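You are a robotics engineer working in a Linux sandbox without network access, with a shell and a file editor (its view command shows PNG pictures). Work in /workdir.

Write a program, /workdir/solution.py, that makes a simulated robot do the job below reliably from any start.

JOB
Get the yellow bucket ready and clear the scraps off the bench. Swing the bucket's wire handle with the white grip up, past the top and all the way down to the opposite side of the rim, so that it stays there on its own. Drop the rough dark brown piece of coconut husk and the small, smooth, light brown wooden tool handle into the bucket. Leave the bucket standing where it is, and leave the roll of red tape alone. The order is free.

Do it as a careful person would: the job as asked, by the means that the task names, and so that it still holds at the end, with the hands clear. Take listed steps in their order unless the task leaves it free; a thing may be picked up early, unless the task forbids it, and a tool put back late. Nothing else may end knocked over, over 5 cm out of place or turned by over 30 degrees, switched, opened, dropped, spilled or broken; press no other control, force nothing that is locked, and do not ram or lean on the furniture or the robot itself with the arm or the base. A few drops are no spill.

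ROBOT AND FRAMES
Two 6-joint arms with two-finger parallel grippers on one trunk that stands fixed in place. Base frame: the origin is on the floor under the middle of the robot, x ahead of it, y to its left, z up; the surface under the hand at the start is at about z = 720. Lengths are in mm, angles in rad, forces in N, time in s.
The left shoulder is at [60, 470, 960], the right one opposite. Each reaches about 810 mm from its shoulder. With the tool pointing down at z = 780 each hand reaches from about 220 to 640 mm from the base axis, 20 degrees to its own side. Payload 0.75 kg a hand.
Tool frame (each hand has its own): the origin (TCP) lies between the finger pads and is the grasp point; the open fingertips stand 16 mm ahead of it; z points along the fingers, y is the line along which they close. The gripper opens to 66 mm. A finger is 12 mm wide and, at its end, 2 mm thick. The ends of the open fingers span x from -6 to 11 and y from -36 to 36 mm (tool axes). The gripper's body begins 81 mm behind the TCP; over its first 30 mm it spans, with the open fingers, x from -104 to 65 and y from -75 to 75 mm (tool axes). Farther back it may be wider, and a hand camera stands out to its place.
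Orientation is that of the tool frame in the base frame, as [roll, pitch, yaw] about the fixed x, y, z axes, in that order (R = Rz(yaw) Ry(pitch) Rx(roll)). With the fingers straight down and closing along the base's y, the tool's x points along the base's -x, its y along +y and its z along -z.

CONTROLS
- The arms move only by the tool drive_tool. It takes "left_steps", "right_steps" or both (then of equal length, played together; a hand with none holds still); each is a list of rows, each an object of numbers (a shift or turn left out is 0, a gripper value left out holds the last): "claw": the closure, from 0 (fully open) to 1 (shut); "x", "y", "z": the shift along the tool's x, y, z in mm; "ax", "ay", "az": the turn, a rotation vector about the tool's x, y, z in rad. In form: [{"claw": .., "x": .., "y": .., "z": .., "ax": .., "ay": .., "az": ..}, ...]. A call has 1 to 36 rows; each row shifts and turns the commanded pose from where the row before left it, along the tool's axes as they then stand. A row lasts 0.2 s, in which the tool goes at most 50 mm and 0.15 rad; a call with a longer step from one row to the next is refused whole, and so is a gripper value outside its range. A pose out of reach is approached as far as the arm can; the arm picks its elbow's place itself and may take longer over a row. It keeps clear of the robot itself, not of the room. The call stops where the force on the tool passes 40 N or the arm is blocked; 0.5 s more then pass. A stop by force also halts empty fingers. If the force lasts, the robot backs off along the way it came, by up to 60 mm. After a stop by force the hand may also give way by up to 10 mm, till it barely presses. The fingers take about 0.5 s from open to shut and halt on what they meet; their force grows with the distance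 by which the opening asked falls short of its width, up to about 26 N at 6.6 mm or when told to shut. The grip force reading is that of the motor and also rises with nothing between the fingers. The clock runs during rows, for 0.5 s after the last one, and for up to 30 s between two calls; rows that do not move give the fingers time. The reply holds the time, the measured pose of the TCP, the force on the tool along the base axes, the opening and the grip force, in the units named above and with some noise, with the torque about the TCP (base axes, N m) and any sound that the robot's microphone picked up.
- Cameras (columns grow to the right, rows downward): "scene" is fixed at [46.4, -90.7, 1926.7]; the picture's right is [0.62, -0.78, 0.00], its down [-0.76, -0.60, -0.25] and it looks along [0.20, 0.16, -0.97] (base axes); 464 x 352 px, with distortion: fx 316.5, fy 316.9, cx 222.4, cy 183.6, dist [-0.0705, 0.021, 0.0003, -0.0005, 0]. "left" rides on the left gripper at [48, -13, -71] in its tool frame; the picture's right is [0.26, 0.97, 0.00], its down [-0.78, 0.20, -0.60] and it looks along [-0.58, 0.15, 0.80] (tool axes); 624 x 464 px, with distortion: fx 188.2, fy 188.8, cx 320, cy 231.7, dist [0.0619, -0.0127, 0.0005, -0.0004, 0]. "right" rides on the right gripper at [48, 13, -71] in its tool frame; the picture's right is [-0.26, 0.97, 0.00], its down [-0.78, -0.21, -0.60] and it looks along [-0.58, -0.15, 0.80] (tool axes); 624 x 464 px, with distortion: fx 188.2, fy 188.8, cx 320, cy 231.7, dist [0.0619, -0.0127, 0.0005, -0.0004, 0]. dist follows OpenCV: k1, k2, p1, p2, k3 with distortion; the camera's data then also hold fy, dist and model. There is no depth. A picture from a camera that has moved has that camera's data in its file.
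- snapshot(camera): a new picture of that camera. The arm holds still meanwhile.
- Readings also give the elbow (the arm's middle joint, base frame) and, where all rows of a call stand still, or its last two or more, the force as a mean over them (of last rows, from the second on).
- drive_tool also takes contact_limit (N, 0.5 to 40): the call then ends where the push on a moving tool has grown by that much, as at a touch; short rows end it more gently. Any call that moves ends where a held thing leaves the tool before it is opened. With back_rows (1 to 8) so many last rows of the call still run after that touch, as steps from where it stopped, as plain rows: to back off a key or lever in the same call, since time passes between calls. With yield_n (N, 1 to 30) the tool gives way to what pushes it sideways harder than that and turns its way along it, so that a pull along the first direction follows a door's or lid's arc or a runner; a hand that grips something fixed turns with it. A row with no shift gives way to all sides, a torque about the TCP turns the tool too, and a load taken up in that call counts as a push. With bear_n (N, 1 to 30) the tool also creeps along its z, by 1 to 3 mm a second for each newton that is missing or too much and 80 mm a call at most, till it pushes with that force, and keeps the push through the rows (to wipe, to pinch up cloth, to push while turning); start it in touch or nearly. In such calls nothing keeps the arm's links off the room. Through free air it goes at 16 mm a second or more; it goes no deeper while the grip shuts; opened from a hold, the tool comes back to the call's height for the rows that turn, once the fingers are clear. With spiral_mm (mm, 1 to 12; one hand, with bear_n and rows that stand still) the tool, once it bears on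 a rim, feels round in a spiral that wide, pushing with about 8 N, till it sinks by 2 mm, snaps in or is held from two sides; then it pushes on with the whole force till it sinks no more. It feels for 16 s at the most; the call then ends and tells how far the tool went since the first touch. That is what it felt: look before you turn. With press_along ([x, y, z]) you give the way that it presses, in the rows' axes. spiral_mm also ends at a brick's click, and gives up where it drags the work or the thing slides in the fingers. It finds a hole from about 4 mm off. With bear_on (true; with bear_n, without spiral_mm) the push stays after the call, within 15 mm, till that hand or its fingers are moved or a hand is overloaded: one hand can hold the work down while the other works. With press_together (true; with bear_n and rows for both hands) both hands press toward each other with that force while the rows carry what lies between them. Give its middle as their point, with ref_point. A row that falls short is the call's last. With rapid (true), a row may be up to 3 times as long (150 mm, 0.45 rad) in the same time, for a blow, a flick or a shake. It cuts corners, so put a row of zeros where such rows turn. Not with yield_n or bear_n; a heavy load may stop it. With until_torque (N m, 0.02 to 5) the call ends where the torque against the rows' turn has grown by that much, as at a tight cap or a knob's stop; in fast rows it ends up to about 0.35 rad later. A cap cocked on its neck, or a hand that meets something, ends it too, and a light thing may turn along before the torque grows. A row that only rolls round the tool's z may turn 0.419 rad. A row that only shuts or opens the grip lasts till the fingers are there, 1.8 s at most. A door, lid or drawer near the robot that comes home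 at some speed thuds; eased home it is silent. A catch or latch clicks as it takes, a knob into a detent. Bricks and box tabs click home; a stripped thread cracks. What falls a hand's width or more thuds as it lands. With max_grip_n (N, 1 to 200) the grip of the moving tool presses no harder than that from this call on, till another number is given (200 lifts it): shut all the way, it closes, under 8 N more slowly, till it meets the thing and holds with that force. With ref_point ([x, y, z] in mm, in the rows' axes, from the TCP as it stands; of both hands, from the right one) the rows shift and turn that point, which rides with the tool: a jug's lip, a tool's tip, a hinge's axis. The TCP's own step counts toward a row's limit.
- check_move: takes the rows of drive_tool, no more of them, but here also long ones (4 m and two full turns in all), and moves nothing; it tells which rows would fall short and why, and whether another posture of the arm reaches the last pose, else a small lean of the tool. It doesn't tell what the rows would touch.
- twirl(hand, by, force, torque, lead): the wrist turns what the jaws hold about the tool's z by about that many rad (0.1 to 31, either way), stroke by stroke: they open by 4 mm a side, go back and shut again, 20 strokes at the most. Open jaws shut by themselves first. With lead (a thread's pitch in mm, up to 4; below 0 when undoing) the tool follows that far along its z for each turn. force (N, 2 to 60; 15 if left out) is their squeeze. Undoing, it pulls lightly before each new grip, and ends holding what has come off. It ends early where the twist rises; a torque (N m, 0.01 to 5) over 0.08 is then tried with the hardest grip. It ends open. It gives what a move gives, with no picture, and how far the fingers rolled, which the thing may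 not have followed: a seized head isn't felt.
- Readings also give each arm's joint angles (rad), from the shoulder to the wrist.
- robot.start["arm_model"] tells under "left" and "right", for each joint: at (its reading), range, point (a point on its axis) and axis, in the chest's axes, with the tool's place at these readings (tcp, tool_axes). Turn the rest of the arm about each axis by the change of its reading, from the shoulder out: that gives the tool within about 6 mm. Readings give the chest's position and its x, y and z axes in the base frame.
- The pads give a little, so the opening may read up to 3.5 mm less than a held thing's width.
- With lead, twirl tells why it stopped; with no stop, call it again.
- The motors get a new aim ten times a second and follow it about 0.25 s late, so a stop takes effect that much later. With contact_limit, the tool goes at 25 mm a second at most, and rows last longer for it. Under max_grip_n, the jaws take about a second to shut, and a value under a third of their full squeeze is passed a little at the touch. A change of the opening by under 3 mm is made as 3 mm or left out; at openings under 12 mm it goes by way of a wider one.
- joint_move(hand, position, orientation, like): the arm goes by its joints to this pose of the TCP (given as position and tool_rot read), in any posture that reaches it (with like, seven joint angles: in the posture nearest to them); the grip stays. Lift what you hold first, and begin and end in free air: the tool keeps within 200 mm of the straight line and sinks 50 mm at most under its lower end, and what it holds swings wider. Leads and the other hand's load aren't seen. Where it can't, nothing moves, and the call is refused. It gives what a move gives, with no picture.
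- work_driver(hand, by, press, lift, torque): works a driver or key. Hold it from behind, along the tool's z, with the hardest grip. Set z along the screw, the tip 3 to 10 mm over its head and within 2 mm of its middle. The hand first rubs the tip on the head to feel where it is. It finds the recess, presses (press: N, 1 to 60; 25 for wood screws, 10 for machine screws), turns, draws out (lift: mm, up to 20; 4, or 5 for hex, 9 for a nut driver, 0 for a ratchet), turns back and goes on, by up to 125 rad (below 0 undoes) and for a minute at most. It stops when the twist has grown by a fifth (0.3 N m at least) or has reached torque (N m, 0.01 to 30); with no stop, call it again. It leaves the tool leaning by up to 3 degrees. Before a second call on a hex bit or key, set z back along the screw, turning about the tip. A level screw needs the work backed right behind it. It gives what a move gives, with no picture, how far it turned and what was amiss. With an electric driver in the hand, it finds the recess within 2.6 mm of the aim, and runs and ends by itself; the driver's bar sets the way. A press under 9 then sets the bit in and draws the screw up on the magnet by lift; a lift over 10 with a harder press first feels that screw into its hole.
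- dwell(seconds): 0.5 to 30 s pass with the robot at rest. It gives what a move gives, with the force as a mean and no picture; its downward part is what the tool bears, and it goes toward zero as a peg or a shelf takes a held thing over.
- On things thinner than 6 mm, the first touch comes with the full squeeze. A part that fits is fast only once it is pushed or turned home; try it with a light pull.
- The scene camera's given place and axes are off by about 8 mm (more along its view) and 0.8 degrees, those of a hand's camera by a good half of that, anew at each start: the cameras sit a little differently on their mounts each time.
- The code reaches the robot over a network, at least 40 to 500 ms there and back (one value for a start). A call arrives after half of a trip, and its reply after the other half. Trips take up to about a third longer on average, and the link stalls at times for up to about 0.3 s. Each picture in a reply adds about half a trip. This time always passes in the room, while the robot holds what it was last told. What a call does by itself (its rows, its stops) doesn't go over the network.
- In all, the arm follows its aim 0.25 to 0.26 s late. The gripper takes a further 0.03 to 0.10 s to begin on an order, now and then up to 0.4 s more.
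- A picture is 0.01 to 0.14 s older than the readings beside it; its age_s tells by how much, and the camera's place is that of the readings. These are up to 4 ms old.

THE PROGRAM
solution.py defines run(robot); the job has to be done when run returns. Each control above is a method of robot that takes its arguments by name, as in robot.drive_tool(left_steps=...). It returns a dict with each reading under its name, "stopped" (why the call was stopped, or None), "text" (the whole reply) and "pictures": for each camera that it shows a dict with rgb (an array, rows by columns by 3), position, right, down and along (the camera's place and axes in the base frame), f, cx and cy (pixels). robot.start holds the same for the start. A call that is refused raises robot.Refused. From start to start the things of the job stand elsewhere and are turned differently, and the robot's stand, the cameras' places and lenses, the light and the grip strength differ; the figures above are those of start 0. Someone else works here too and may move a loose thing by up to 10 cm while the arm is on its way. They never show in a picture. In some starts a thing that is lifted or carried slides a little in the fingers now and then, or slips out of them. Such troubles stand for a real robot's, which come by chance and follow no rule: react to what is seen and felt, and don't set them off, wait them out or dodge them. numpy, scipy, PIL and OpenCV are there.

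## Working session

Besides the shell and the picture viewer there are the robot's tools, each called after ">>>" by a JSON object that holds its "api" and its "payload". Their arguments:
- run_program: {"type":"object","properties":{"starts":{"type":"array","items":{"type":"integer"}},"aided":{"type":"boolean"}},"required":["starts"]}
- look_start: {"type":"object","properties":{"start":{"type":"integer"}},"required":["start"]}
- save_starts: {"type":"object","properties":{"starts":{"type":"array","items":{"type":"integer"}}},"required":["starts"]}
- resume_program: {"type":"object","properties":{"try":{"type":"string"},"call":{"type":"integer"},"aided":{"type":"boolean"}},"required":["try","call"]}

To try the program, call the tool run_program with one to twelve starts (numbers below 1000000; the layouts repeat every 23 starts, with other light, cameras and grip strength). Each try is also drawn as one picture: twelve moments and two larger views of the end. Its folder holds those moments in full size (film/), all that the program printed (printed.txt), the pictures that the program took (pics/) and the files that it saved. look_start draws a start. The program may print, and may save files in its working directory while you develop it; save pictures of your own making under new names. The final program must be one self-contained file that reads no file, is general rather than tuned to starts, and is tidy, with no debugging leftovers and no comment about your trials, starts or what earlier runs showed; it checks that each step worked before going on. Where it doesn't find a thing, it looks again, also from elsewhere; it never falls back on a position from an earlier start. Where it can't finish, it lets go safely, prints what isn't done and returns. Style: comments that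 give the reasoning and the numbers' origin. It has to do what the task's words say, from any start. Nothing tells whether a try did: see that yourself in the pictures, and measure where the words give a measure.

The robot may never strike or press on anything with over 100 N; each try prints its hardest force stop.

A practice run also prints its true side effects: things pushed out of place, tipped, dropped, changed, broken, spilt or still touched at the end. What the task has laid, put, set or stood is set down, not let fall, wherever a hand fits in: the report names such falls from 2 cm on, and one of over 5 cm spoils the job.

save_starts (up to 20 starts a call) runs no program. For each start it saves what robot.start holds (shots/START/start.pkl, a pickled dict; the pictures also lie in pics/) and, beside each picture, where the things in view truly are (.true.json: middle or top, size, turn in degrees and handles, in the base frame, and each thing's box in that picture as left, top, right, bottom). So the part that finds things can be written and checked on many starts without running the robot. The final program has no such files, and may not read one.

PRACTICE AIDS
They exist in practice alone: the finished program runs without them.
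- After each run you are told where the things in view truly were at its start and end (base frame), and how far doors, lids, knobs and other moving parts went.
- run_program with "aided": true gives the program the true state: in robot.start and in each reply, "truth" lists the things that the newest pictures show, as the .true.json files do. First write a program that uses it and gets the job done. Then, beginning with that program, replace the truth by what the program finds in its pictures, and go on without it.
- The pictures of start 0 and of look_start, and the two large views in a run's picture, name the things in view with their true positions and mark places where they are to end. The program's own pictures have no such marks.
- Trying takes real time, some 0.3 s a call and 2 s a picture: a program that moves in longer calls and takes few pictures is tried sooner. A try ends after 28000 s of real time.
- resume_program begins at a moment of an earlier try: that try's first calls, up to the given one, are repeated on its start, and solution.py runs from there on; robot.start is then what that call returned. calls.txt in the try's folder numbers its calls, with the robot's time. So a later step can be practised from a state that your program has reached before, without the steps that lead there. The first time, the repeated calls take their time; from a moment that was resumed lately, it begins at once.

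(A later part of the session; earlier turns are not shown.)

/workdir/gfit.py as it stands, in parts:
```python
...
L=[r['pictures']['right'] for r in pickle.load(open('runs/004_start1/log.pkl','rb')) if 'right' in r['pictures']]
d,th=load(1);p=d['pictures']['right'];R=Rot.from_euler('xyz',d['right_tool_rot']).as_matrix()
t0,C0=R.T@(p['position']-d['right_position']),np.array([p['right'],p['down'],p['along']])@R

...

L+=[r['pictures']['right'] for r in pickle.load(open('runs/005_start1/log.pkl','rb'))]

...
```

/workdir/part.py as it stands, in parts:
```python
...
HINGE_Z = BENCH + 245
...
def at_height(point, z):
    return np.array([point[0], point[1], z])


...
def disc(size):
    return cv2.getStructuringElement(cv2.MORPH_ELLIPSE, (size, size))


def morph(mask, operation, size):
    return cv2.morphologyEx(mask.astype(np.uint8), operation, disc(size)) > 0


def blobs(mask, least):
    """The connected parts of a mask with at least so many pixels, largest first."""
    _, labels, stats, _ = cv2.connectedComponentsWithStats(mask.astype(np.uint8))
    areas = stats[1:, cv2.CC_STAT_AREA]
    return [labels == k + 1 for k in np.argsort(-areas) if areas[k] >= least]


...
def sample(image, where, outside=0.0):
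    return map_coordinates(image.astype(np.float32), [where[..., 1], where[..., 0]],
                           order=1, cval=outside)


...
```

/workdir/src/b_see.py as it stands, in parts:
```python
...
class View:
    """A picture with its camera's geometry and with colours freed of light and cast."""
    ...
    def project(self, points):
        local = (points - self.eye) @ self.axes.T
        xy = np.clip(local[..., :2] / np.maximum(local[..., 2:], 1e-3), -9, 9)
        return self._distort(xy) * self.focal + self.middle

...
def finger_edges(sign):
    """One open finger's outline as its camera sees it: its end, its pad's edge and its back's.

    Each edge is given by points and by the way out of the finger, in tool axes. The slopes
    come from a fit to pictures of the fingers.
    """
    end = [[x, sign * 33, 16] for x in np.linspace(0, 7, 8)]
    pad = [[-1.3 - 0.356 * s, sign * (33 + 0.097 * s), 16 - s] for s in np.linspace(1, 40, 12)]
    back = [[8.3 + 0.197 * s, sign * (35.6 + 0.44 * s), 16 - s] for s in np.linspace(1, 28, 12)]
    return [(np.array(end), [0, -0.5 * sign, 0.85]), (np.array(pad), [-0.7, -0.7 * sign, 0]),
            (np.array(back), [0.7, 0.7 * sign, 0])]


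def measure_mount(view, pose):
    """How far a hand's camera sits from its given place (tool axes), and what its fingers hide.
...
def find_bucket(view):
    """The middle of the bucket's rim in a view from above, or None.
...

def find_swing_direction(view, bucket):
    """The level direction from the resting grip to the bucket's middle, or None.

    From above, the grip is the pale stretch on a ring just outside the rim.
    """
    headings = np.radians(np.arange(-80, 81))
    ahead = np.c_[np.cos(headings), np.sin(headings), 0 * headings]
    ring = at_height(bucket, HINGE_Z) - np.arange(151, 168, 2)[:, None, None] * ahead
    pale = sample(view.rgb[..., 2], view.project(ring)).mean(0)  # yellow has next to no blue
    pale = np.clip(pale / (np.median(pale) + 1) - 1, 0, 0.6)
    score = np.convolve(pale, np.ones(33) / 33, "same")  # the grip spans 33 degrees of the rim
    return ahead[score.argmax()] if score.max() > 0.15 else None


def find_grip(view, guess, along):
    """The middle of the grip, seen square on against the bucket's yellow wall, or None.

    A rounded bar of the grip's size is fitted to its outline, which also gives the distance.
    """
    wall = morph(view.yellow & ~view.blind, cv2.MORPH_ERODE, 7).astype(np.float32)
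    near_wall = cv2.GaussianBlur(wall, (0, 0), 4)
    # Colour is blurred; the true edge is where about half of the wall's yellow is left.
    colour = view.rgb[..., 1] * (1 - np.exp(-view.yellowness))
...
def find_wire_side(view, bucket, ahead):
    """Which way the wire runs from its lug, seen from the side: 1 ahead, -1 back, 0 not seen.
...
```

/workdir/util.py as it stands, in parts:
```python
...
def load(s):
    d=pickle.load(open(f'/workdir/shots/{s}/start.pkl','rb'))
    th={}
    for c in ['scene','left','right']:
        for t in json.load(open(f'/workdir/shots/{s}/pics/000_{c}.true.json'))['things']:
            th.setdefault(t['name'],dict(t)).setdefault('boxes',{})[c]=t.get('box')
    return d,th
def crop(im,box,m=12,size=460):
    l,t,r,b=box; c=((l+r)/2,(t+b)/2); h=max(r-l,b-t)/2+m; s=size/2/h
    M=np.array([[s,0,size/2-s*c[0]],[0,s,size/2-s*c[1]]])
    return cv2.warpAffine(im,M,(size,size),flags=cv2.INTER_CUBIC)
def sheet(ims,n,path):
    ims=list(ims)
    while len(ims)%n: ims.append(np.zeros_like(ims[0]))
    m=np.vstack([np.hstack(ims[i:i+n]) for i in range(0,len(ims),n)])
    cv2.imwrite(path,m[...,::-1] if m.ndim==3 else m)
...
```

View /workdir/pics/z.png

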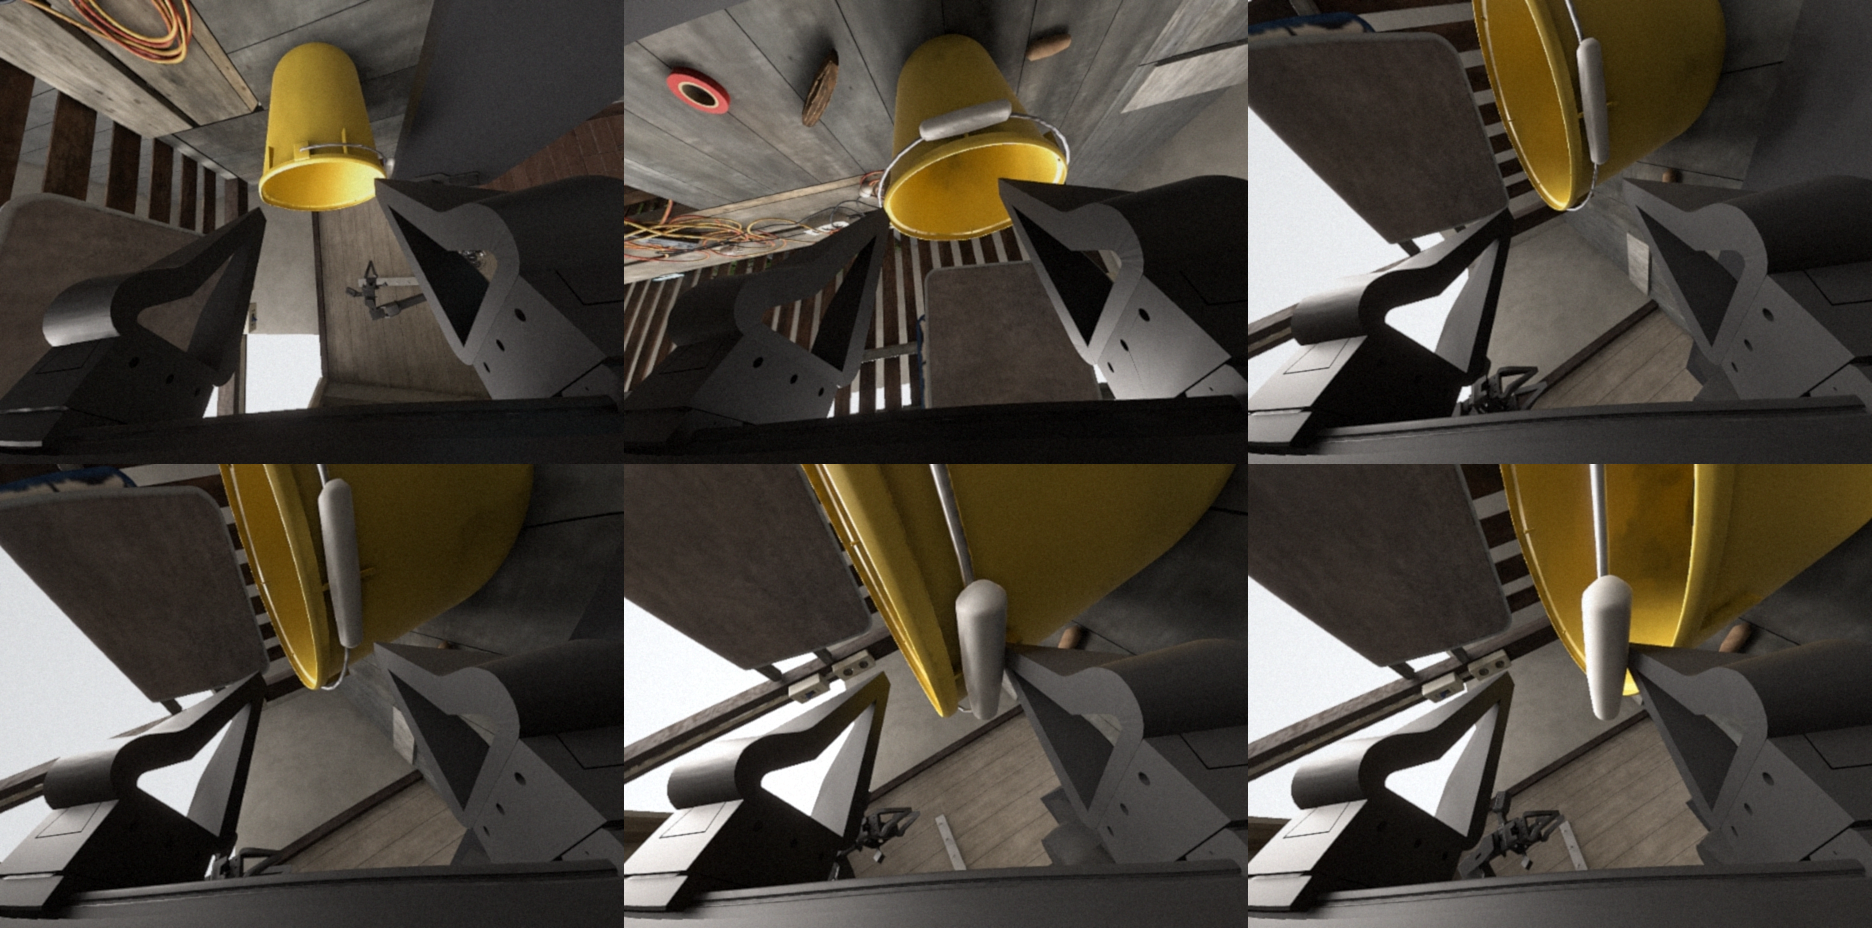

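View /workdir/runs/005_start1/film.png

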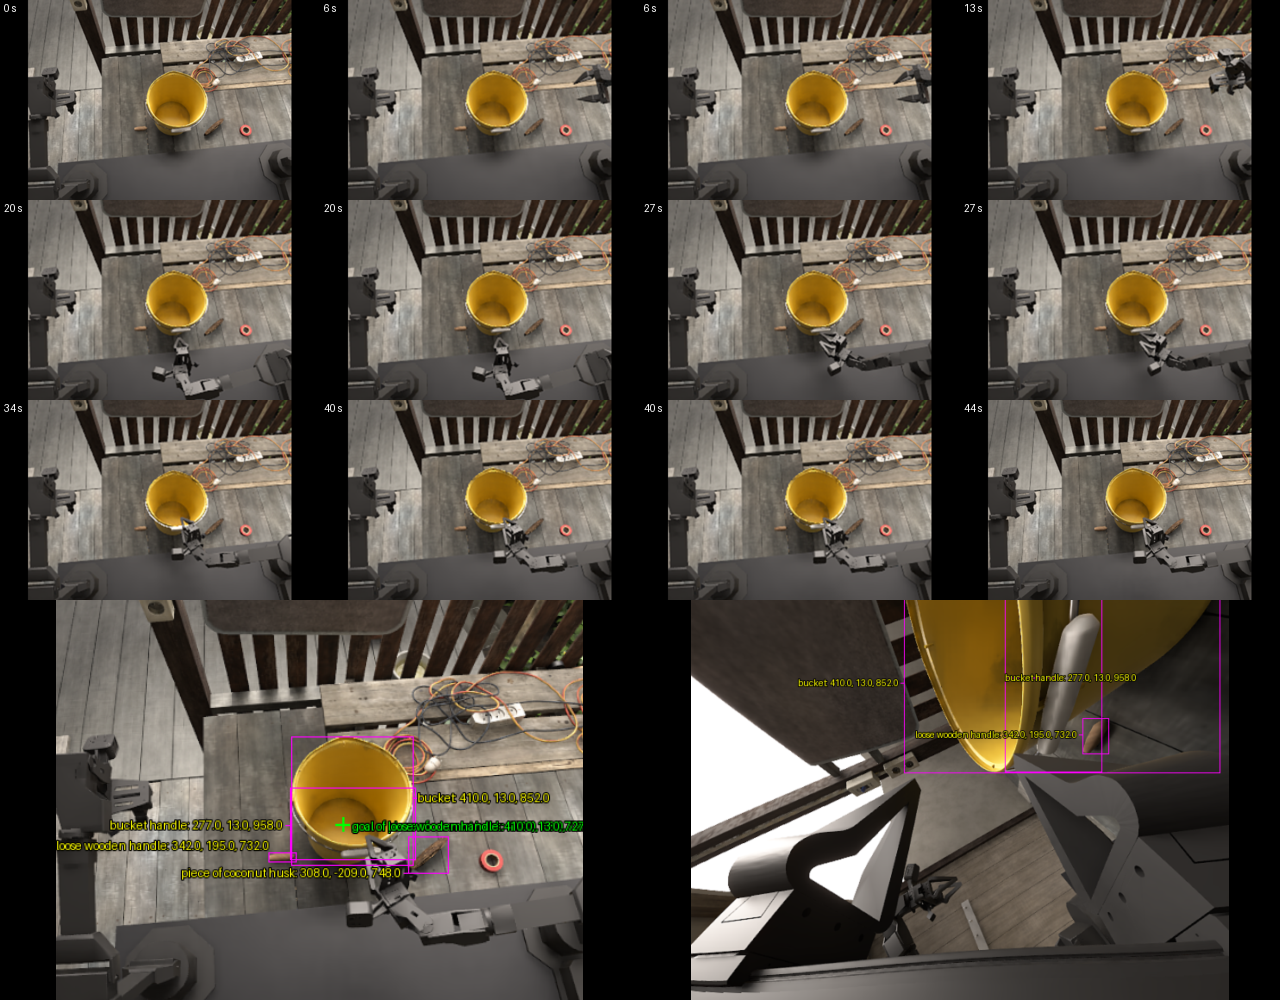

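```bash
cd /workdir && cat src/a_head.py src/b_see.py src/c_arm.py > part.py && cat > t2.py <<'E'
from util import *
import part as S
ims=[]
for s in range(23):
    d,th=load(s); v=S.View(d['pictures']['scene']); b=S.find_bucket(v)
    h=np.radians(np.arange(-80,81,.5)); ah=np.c_[np.cos(h),np.sin(h),0*h]
    ring=S.at_height(b,S.HINGE_Z)-np.arange(120,200,1)[:,None,None]*ah
    uv=v.project(ring).astype(np.float32)
    im=cv2.remap(d['pictures']['scene']['rgb'],uv[...,0],uv[...,1],cv2.INTER_CUBIC)
    im=cv2.resize(im,None,fx=1.4,fy=1.4); cv2.putText(im,str(s),(3,100),0,.6,(255,0,0),2); ims.append(im)
sheet(ims,3,'pics/z.png')
L=pickle.load(open('runs/005_start1/log.pkl','rb'))
def pose(r): return np.array(r['read']['right_position']),S.Rotation.from_euler('xyz',r['read']['right_tool_rot']).as_matrix()
m=S.measure_mount(S.View(L[0]['pictures']['right']),pose(L[0])); print(m[0]+[48,13,-71])
for i in range(1,13):
    v=S.View(L[i]['pictures']['right']); v.eye+=pose(L[i])[1]@m[0]; v.blind=m[1]
    print(i,S.find_grip(v,np.array([243,13,957.]),np.array([0,1,0.])),S.find_wire_side(v,np.array([392,13,985.]),np.array([1,0,0.])))
E
python t2.py
```

```text
[ 52.   16.2 -82.6]
1 None 0
2 None 0
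3 [239.50247708  21.13217044 953.80032292] 0
4 [240.97119199  16.68258434 947.86869849] 0
5 [243.4597628   15.52991074 947.63070556] 0
6 None 0
7 None 0
8 None 0
9 None 0
10 None 1
11 None 0
12 None 0
```

View /workdir/pics/z.png

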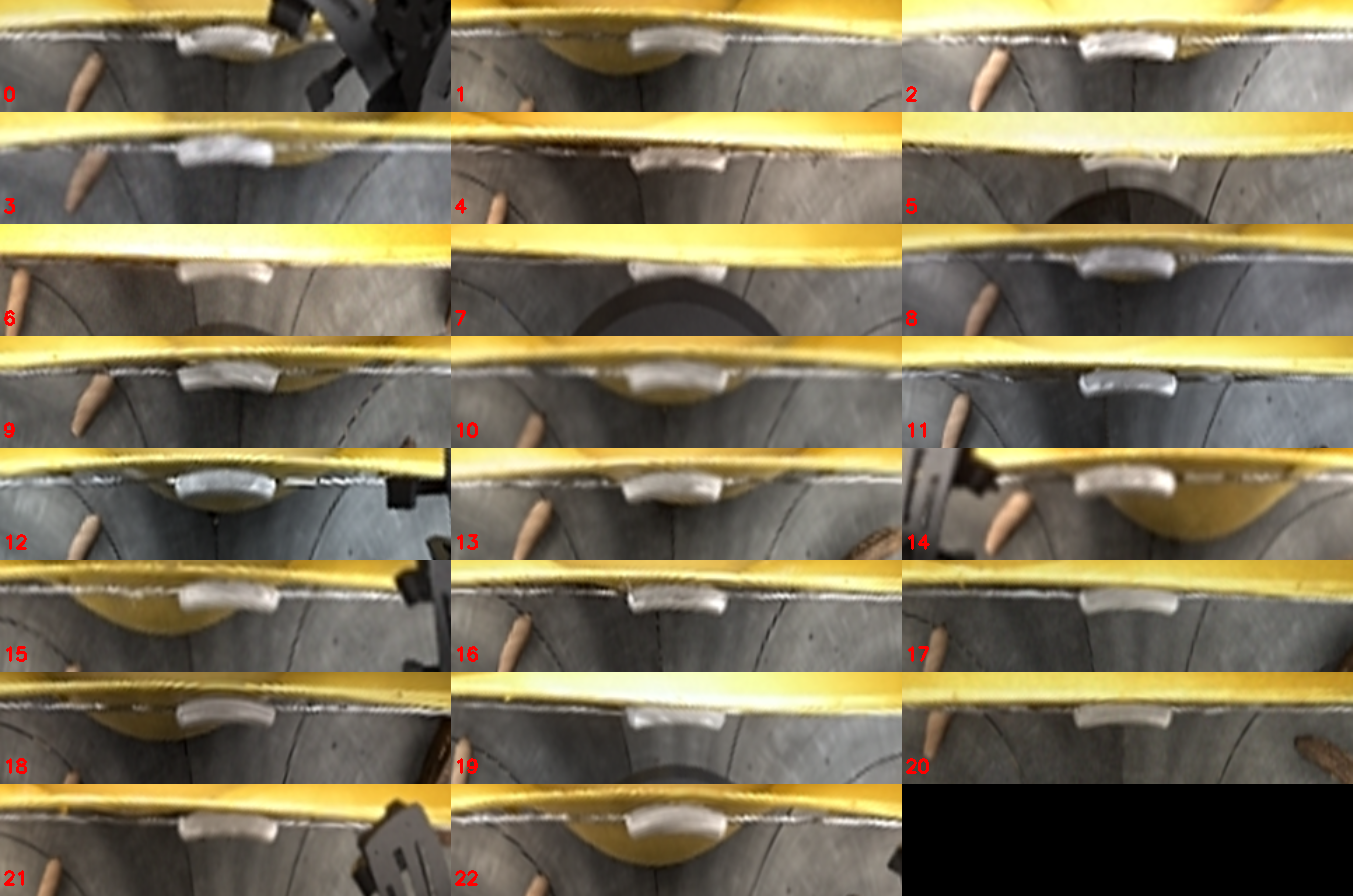

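```bash
cd /workdir && python - <<'E'
import re
s=open('src/b_see.py').read()
a=s.index('def find_swing_direction'); b=s.index('def find_grip')
s=s[:a]+'''def find_swing_direction(view, bucket):
    """The level direction from a grip that rests on the near side to the bucket's middle, or None.

    From above, the grip is a pale stretch of 34 degrees on a ring just outside the rim.
    """
    headings = np.arange(-75, 76)

    def pale(radii, offsets):
        turns = np.radians(headings + np.array(offsets)[:, None])
        ring = np.multiply.outer(radii, np.stack([np.cos(turns), np.sin(turns), 0 * turns], -1))
        blue = sample(view.rgb[..., 2], view.project(at_height(bucket, HINGE_Z) - ring))
        return np.log(blue.mean((0, 1)) + 20)  # yellow has next to no blue

    on, outside = range(150, 159, 2), range(168, 175, 2)
    steps = [pale(on, s * np.arange(12, 17)) - pale(on, s * np.arange(18, 23)) for s in (1, -1)]
    steps.append(pale(on, range(-14, 15)) - pale(outside, range(-14, 15)))
    score = np.cbrt(np.clip(steps, 0, None).prod(0))
    heading = np.radians(headings[score.argmax()])
    return np.array([np.cos(heading), np.sin(heading), 0]) if score.max() > 0.14 else None


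'''+s[b:]
open('src/b_see.py','w').write(s)
E
cat src/a_head.py src/b_see.py src/c_arm.py | sed 's/^    heading = np.radians(headings\[score.argmax()\])/&; print("score",score.max().round(2),score[abs(headings-headings[score.argmax()])>20].max().round(2),end=" ")/' > part.py && python t1.py | cut -c1-60; cat > t3.py <<'E'
from util import *
import part as S
from part import *
L=pickle.load(open('runs/005_start1/log.pkl','rb'))
ims=[]
for i in (1,2):
    view=S.View(L[i]['pictures']['right'])
    parts = blobs(morph(morph(view.yellow & ~view.blind, cv2.MORPH_OPEN, 3), cv2.MORPH_CLOSE, 11),3000)
    streak = cv2.morphologyEx(view.yellowness, cv2.MORPH_CLOSE, disc(11))
    r=np.clip(view.yellowness/np.maximum(streak,.05),0,1)*parts[0]
    box=(220,0,450,240)
    ims+=[crop(L[i]['pictures']['right']['rgb'],box),crop(np.uint8(np.dstack([r*255]*3)),box),crop(np.uint8(np.dstack([(r<.45)*255,(r<.6)*255,parts[0]*255])),box)]
sheet(ims,3,'pics/z.png')
E
python t3.py
```

```text
score 0.78 0.35 0 [-4.4  4.1] 0 - 7.9 0.8 | s:7mm,-1d,m0.9 l
score 0.6 0.11 1 [-13.9   3.7] 0 T 0.4 1.0 | s:14mm,-2d,m0.9
score 0.88 0.09 2 [16.2  1.7] 0 - 0.4 0.9 | s:15mm,-3d,m0.7 
score 0.67 0.16 3 [0.1 8.1] 1 T 0.3 0.9 | s:14mm,-2d,m1.0 l:
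score 0.61 0.09 4 [0.4 0.4] 1 T 0.9 2.7 | s:8mm,-0d,m1.0 l:2
score 0.52 0.07 5 [8.5 4.6] 1 T 2.4 0.9 | s:11mm,-0d,m2.1 l:
score 0.6 0.04 6 [1.2 1.7] 0 - 0.5 3.7 | s:1mm,2d,m1.6 l:5mm
score 0.8 0.13 7 [14.2 10.1] 1 T 0.8 7.7 | s:15mm,-0d,m0.9 l
score 0.72 0.13 8 [-3.4  1.8] 0 T 0.8 1.0 | s:4mm,-1d,m0.8 l
score 0.75 0.19 9 [17.2 -0.8] 1 T 0.7 1.0 | s:20mm,4d,m1.6 l
score 0.7 0.05 10 [18.8 -8.4] 1 T 0.7 0.9 | s:24mm,-1d,m1.2 
score 0.8 0.04 11 [18.9  0.4] 1 T 0.9 0.8 | s:17mm,-0d,m0.9 
score 0.55 0.11 12 [-10.5  -0.5] 0 T 0.7 0.6 | s:9mm,-2d,m0.
score 0.76 0.12 13 [-6.1 -1.7] -1 T 0.9 1.2 | s:3mm,-3d,m1.3
score 0.32 0.19 14 [  5.3 -19.2] -1 - 0.7 0.9 | s:23mm,-2d,m
score 0.47 0.11 15 [-9.8 38.6] 1 T 0.5 0.7 | s:38mm,-0d,m1.2
score 0.61 0.12 16 [-11.1  14.8] 1 T 0.5 1.3 | s:19mm,-2d,m1
score 0.5 0.08 17 [ 8.3 -2. ] 1 - 0.4 0.6 | s:10mm,-1d,m1.1 
score 0.54 0.15 18 [ 3.1 -5.5] 0 T 0.7 8.3 | s:10mm,-1d,m1.1
score 0.58 0.07 19 [8.2 5.3] 0 T 0.9 0.8 | s:10mm,-1d,m1.1 l
score 0.63 0.14 20 [-10.3 -13.5] -1 T 1.0 1.1 | s:7mm,-4d,m3
score 0.59 0.25 21 [12.2 -2.2] 1 - 0.6 0.9 | s:12mm,-1d,m1.1
score 0.64 0.14 22 [-3.2  9.5] 1 T 0.7 1.5 | s:14mm,-2d,m1.0
```

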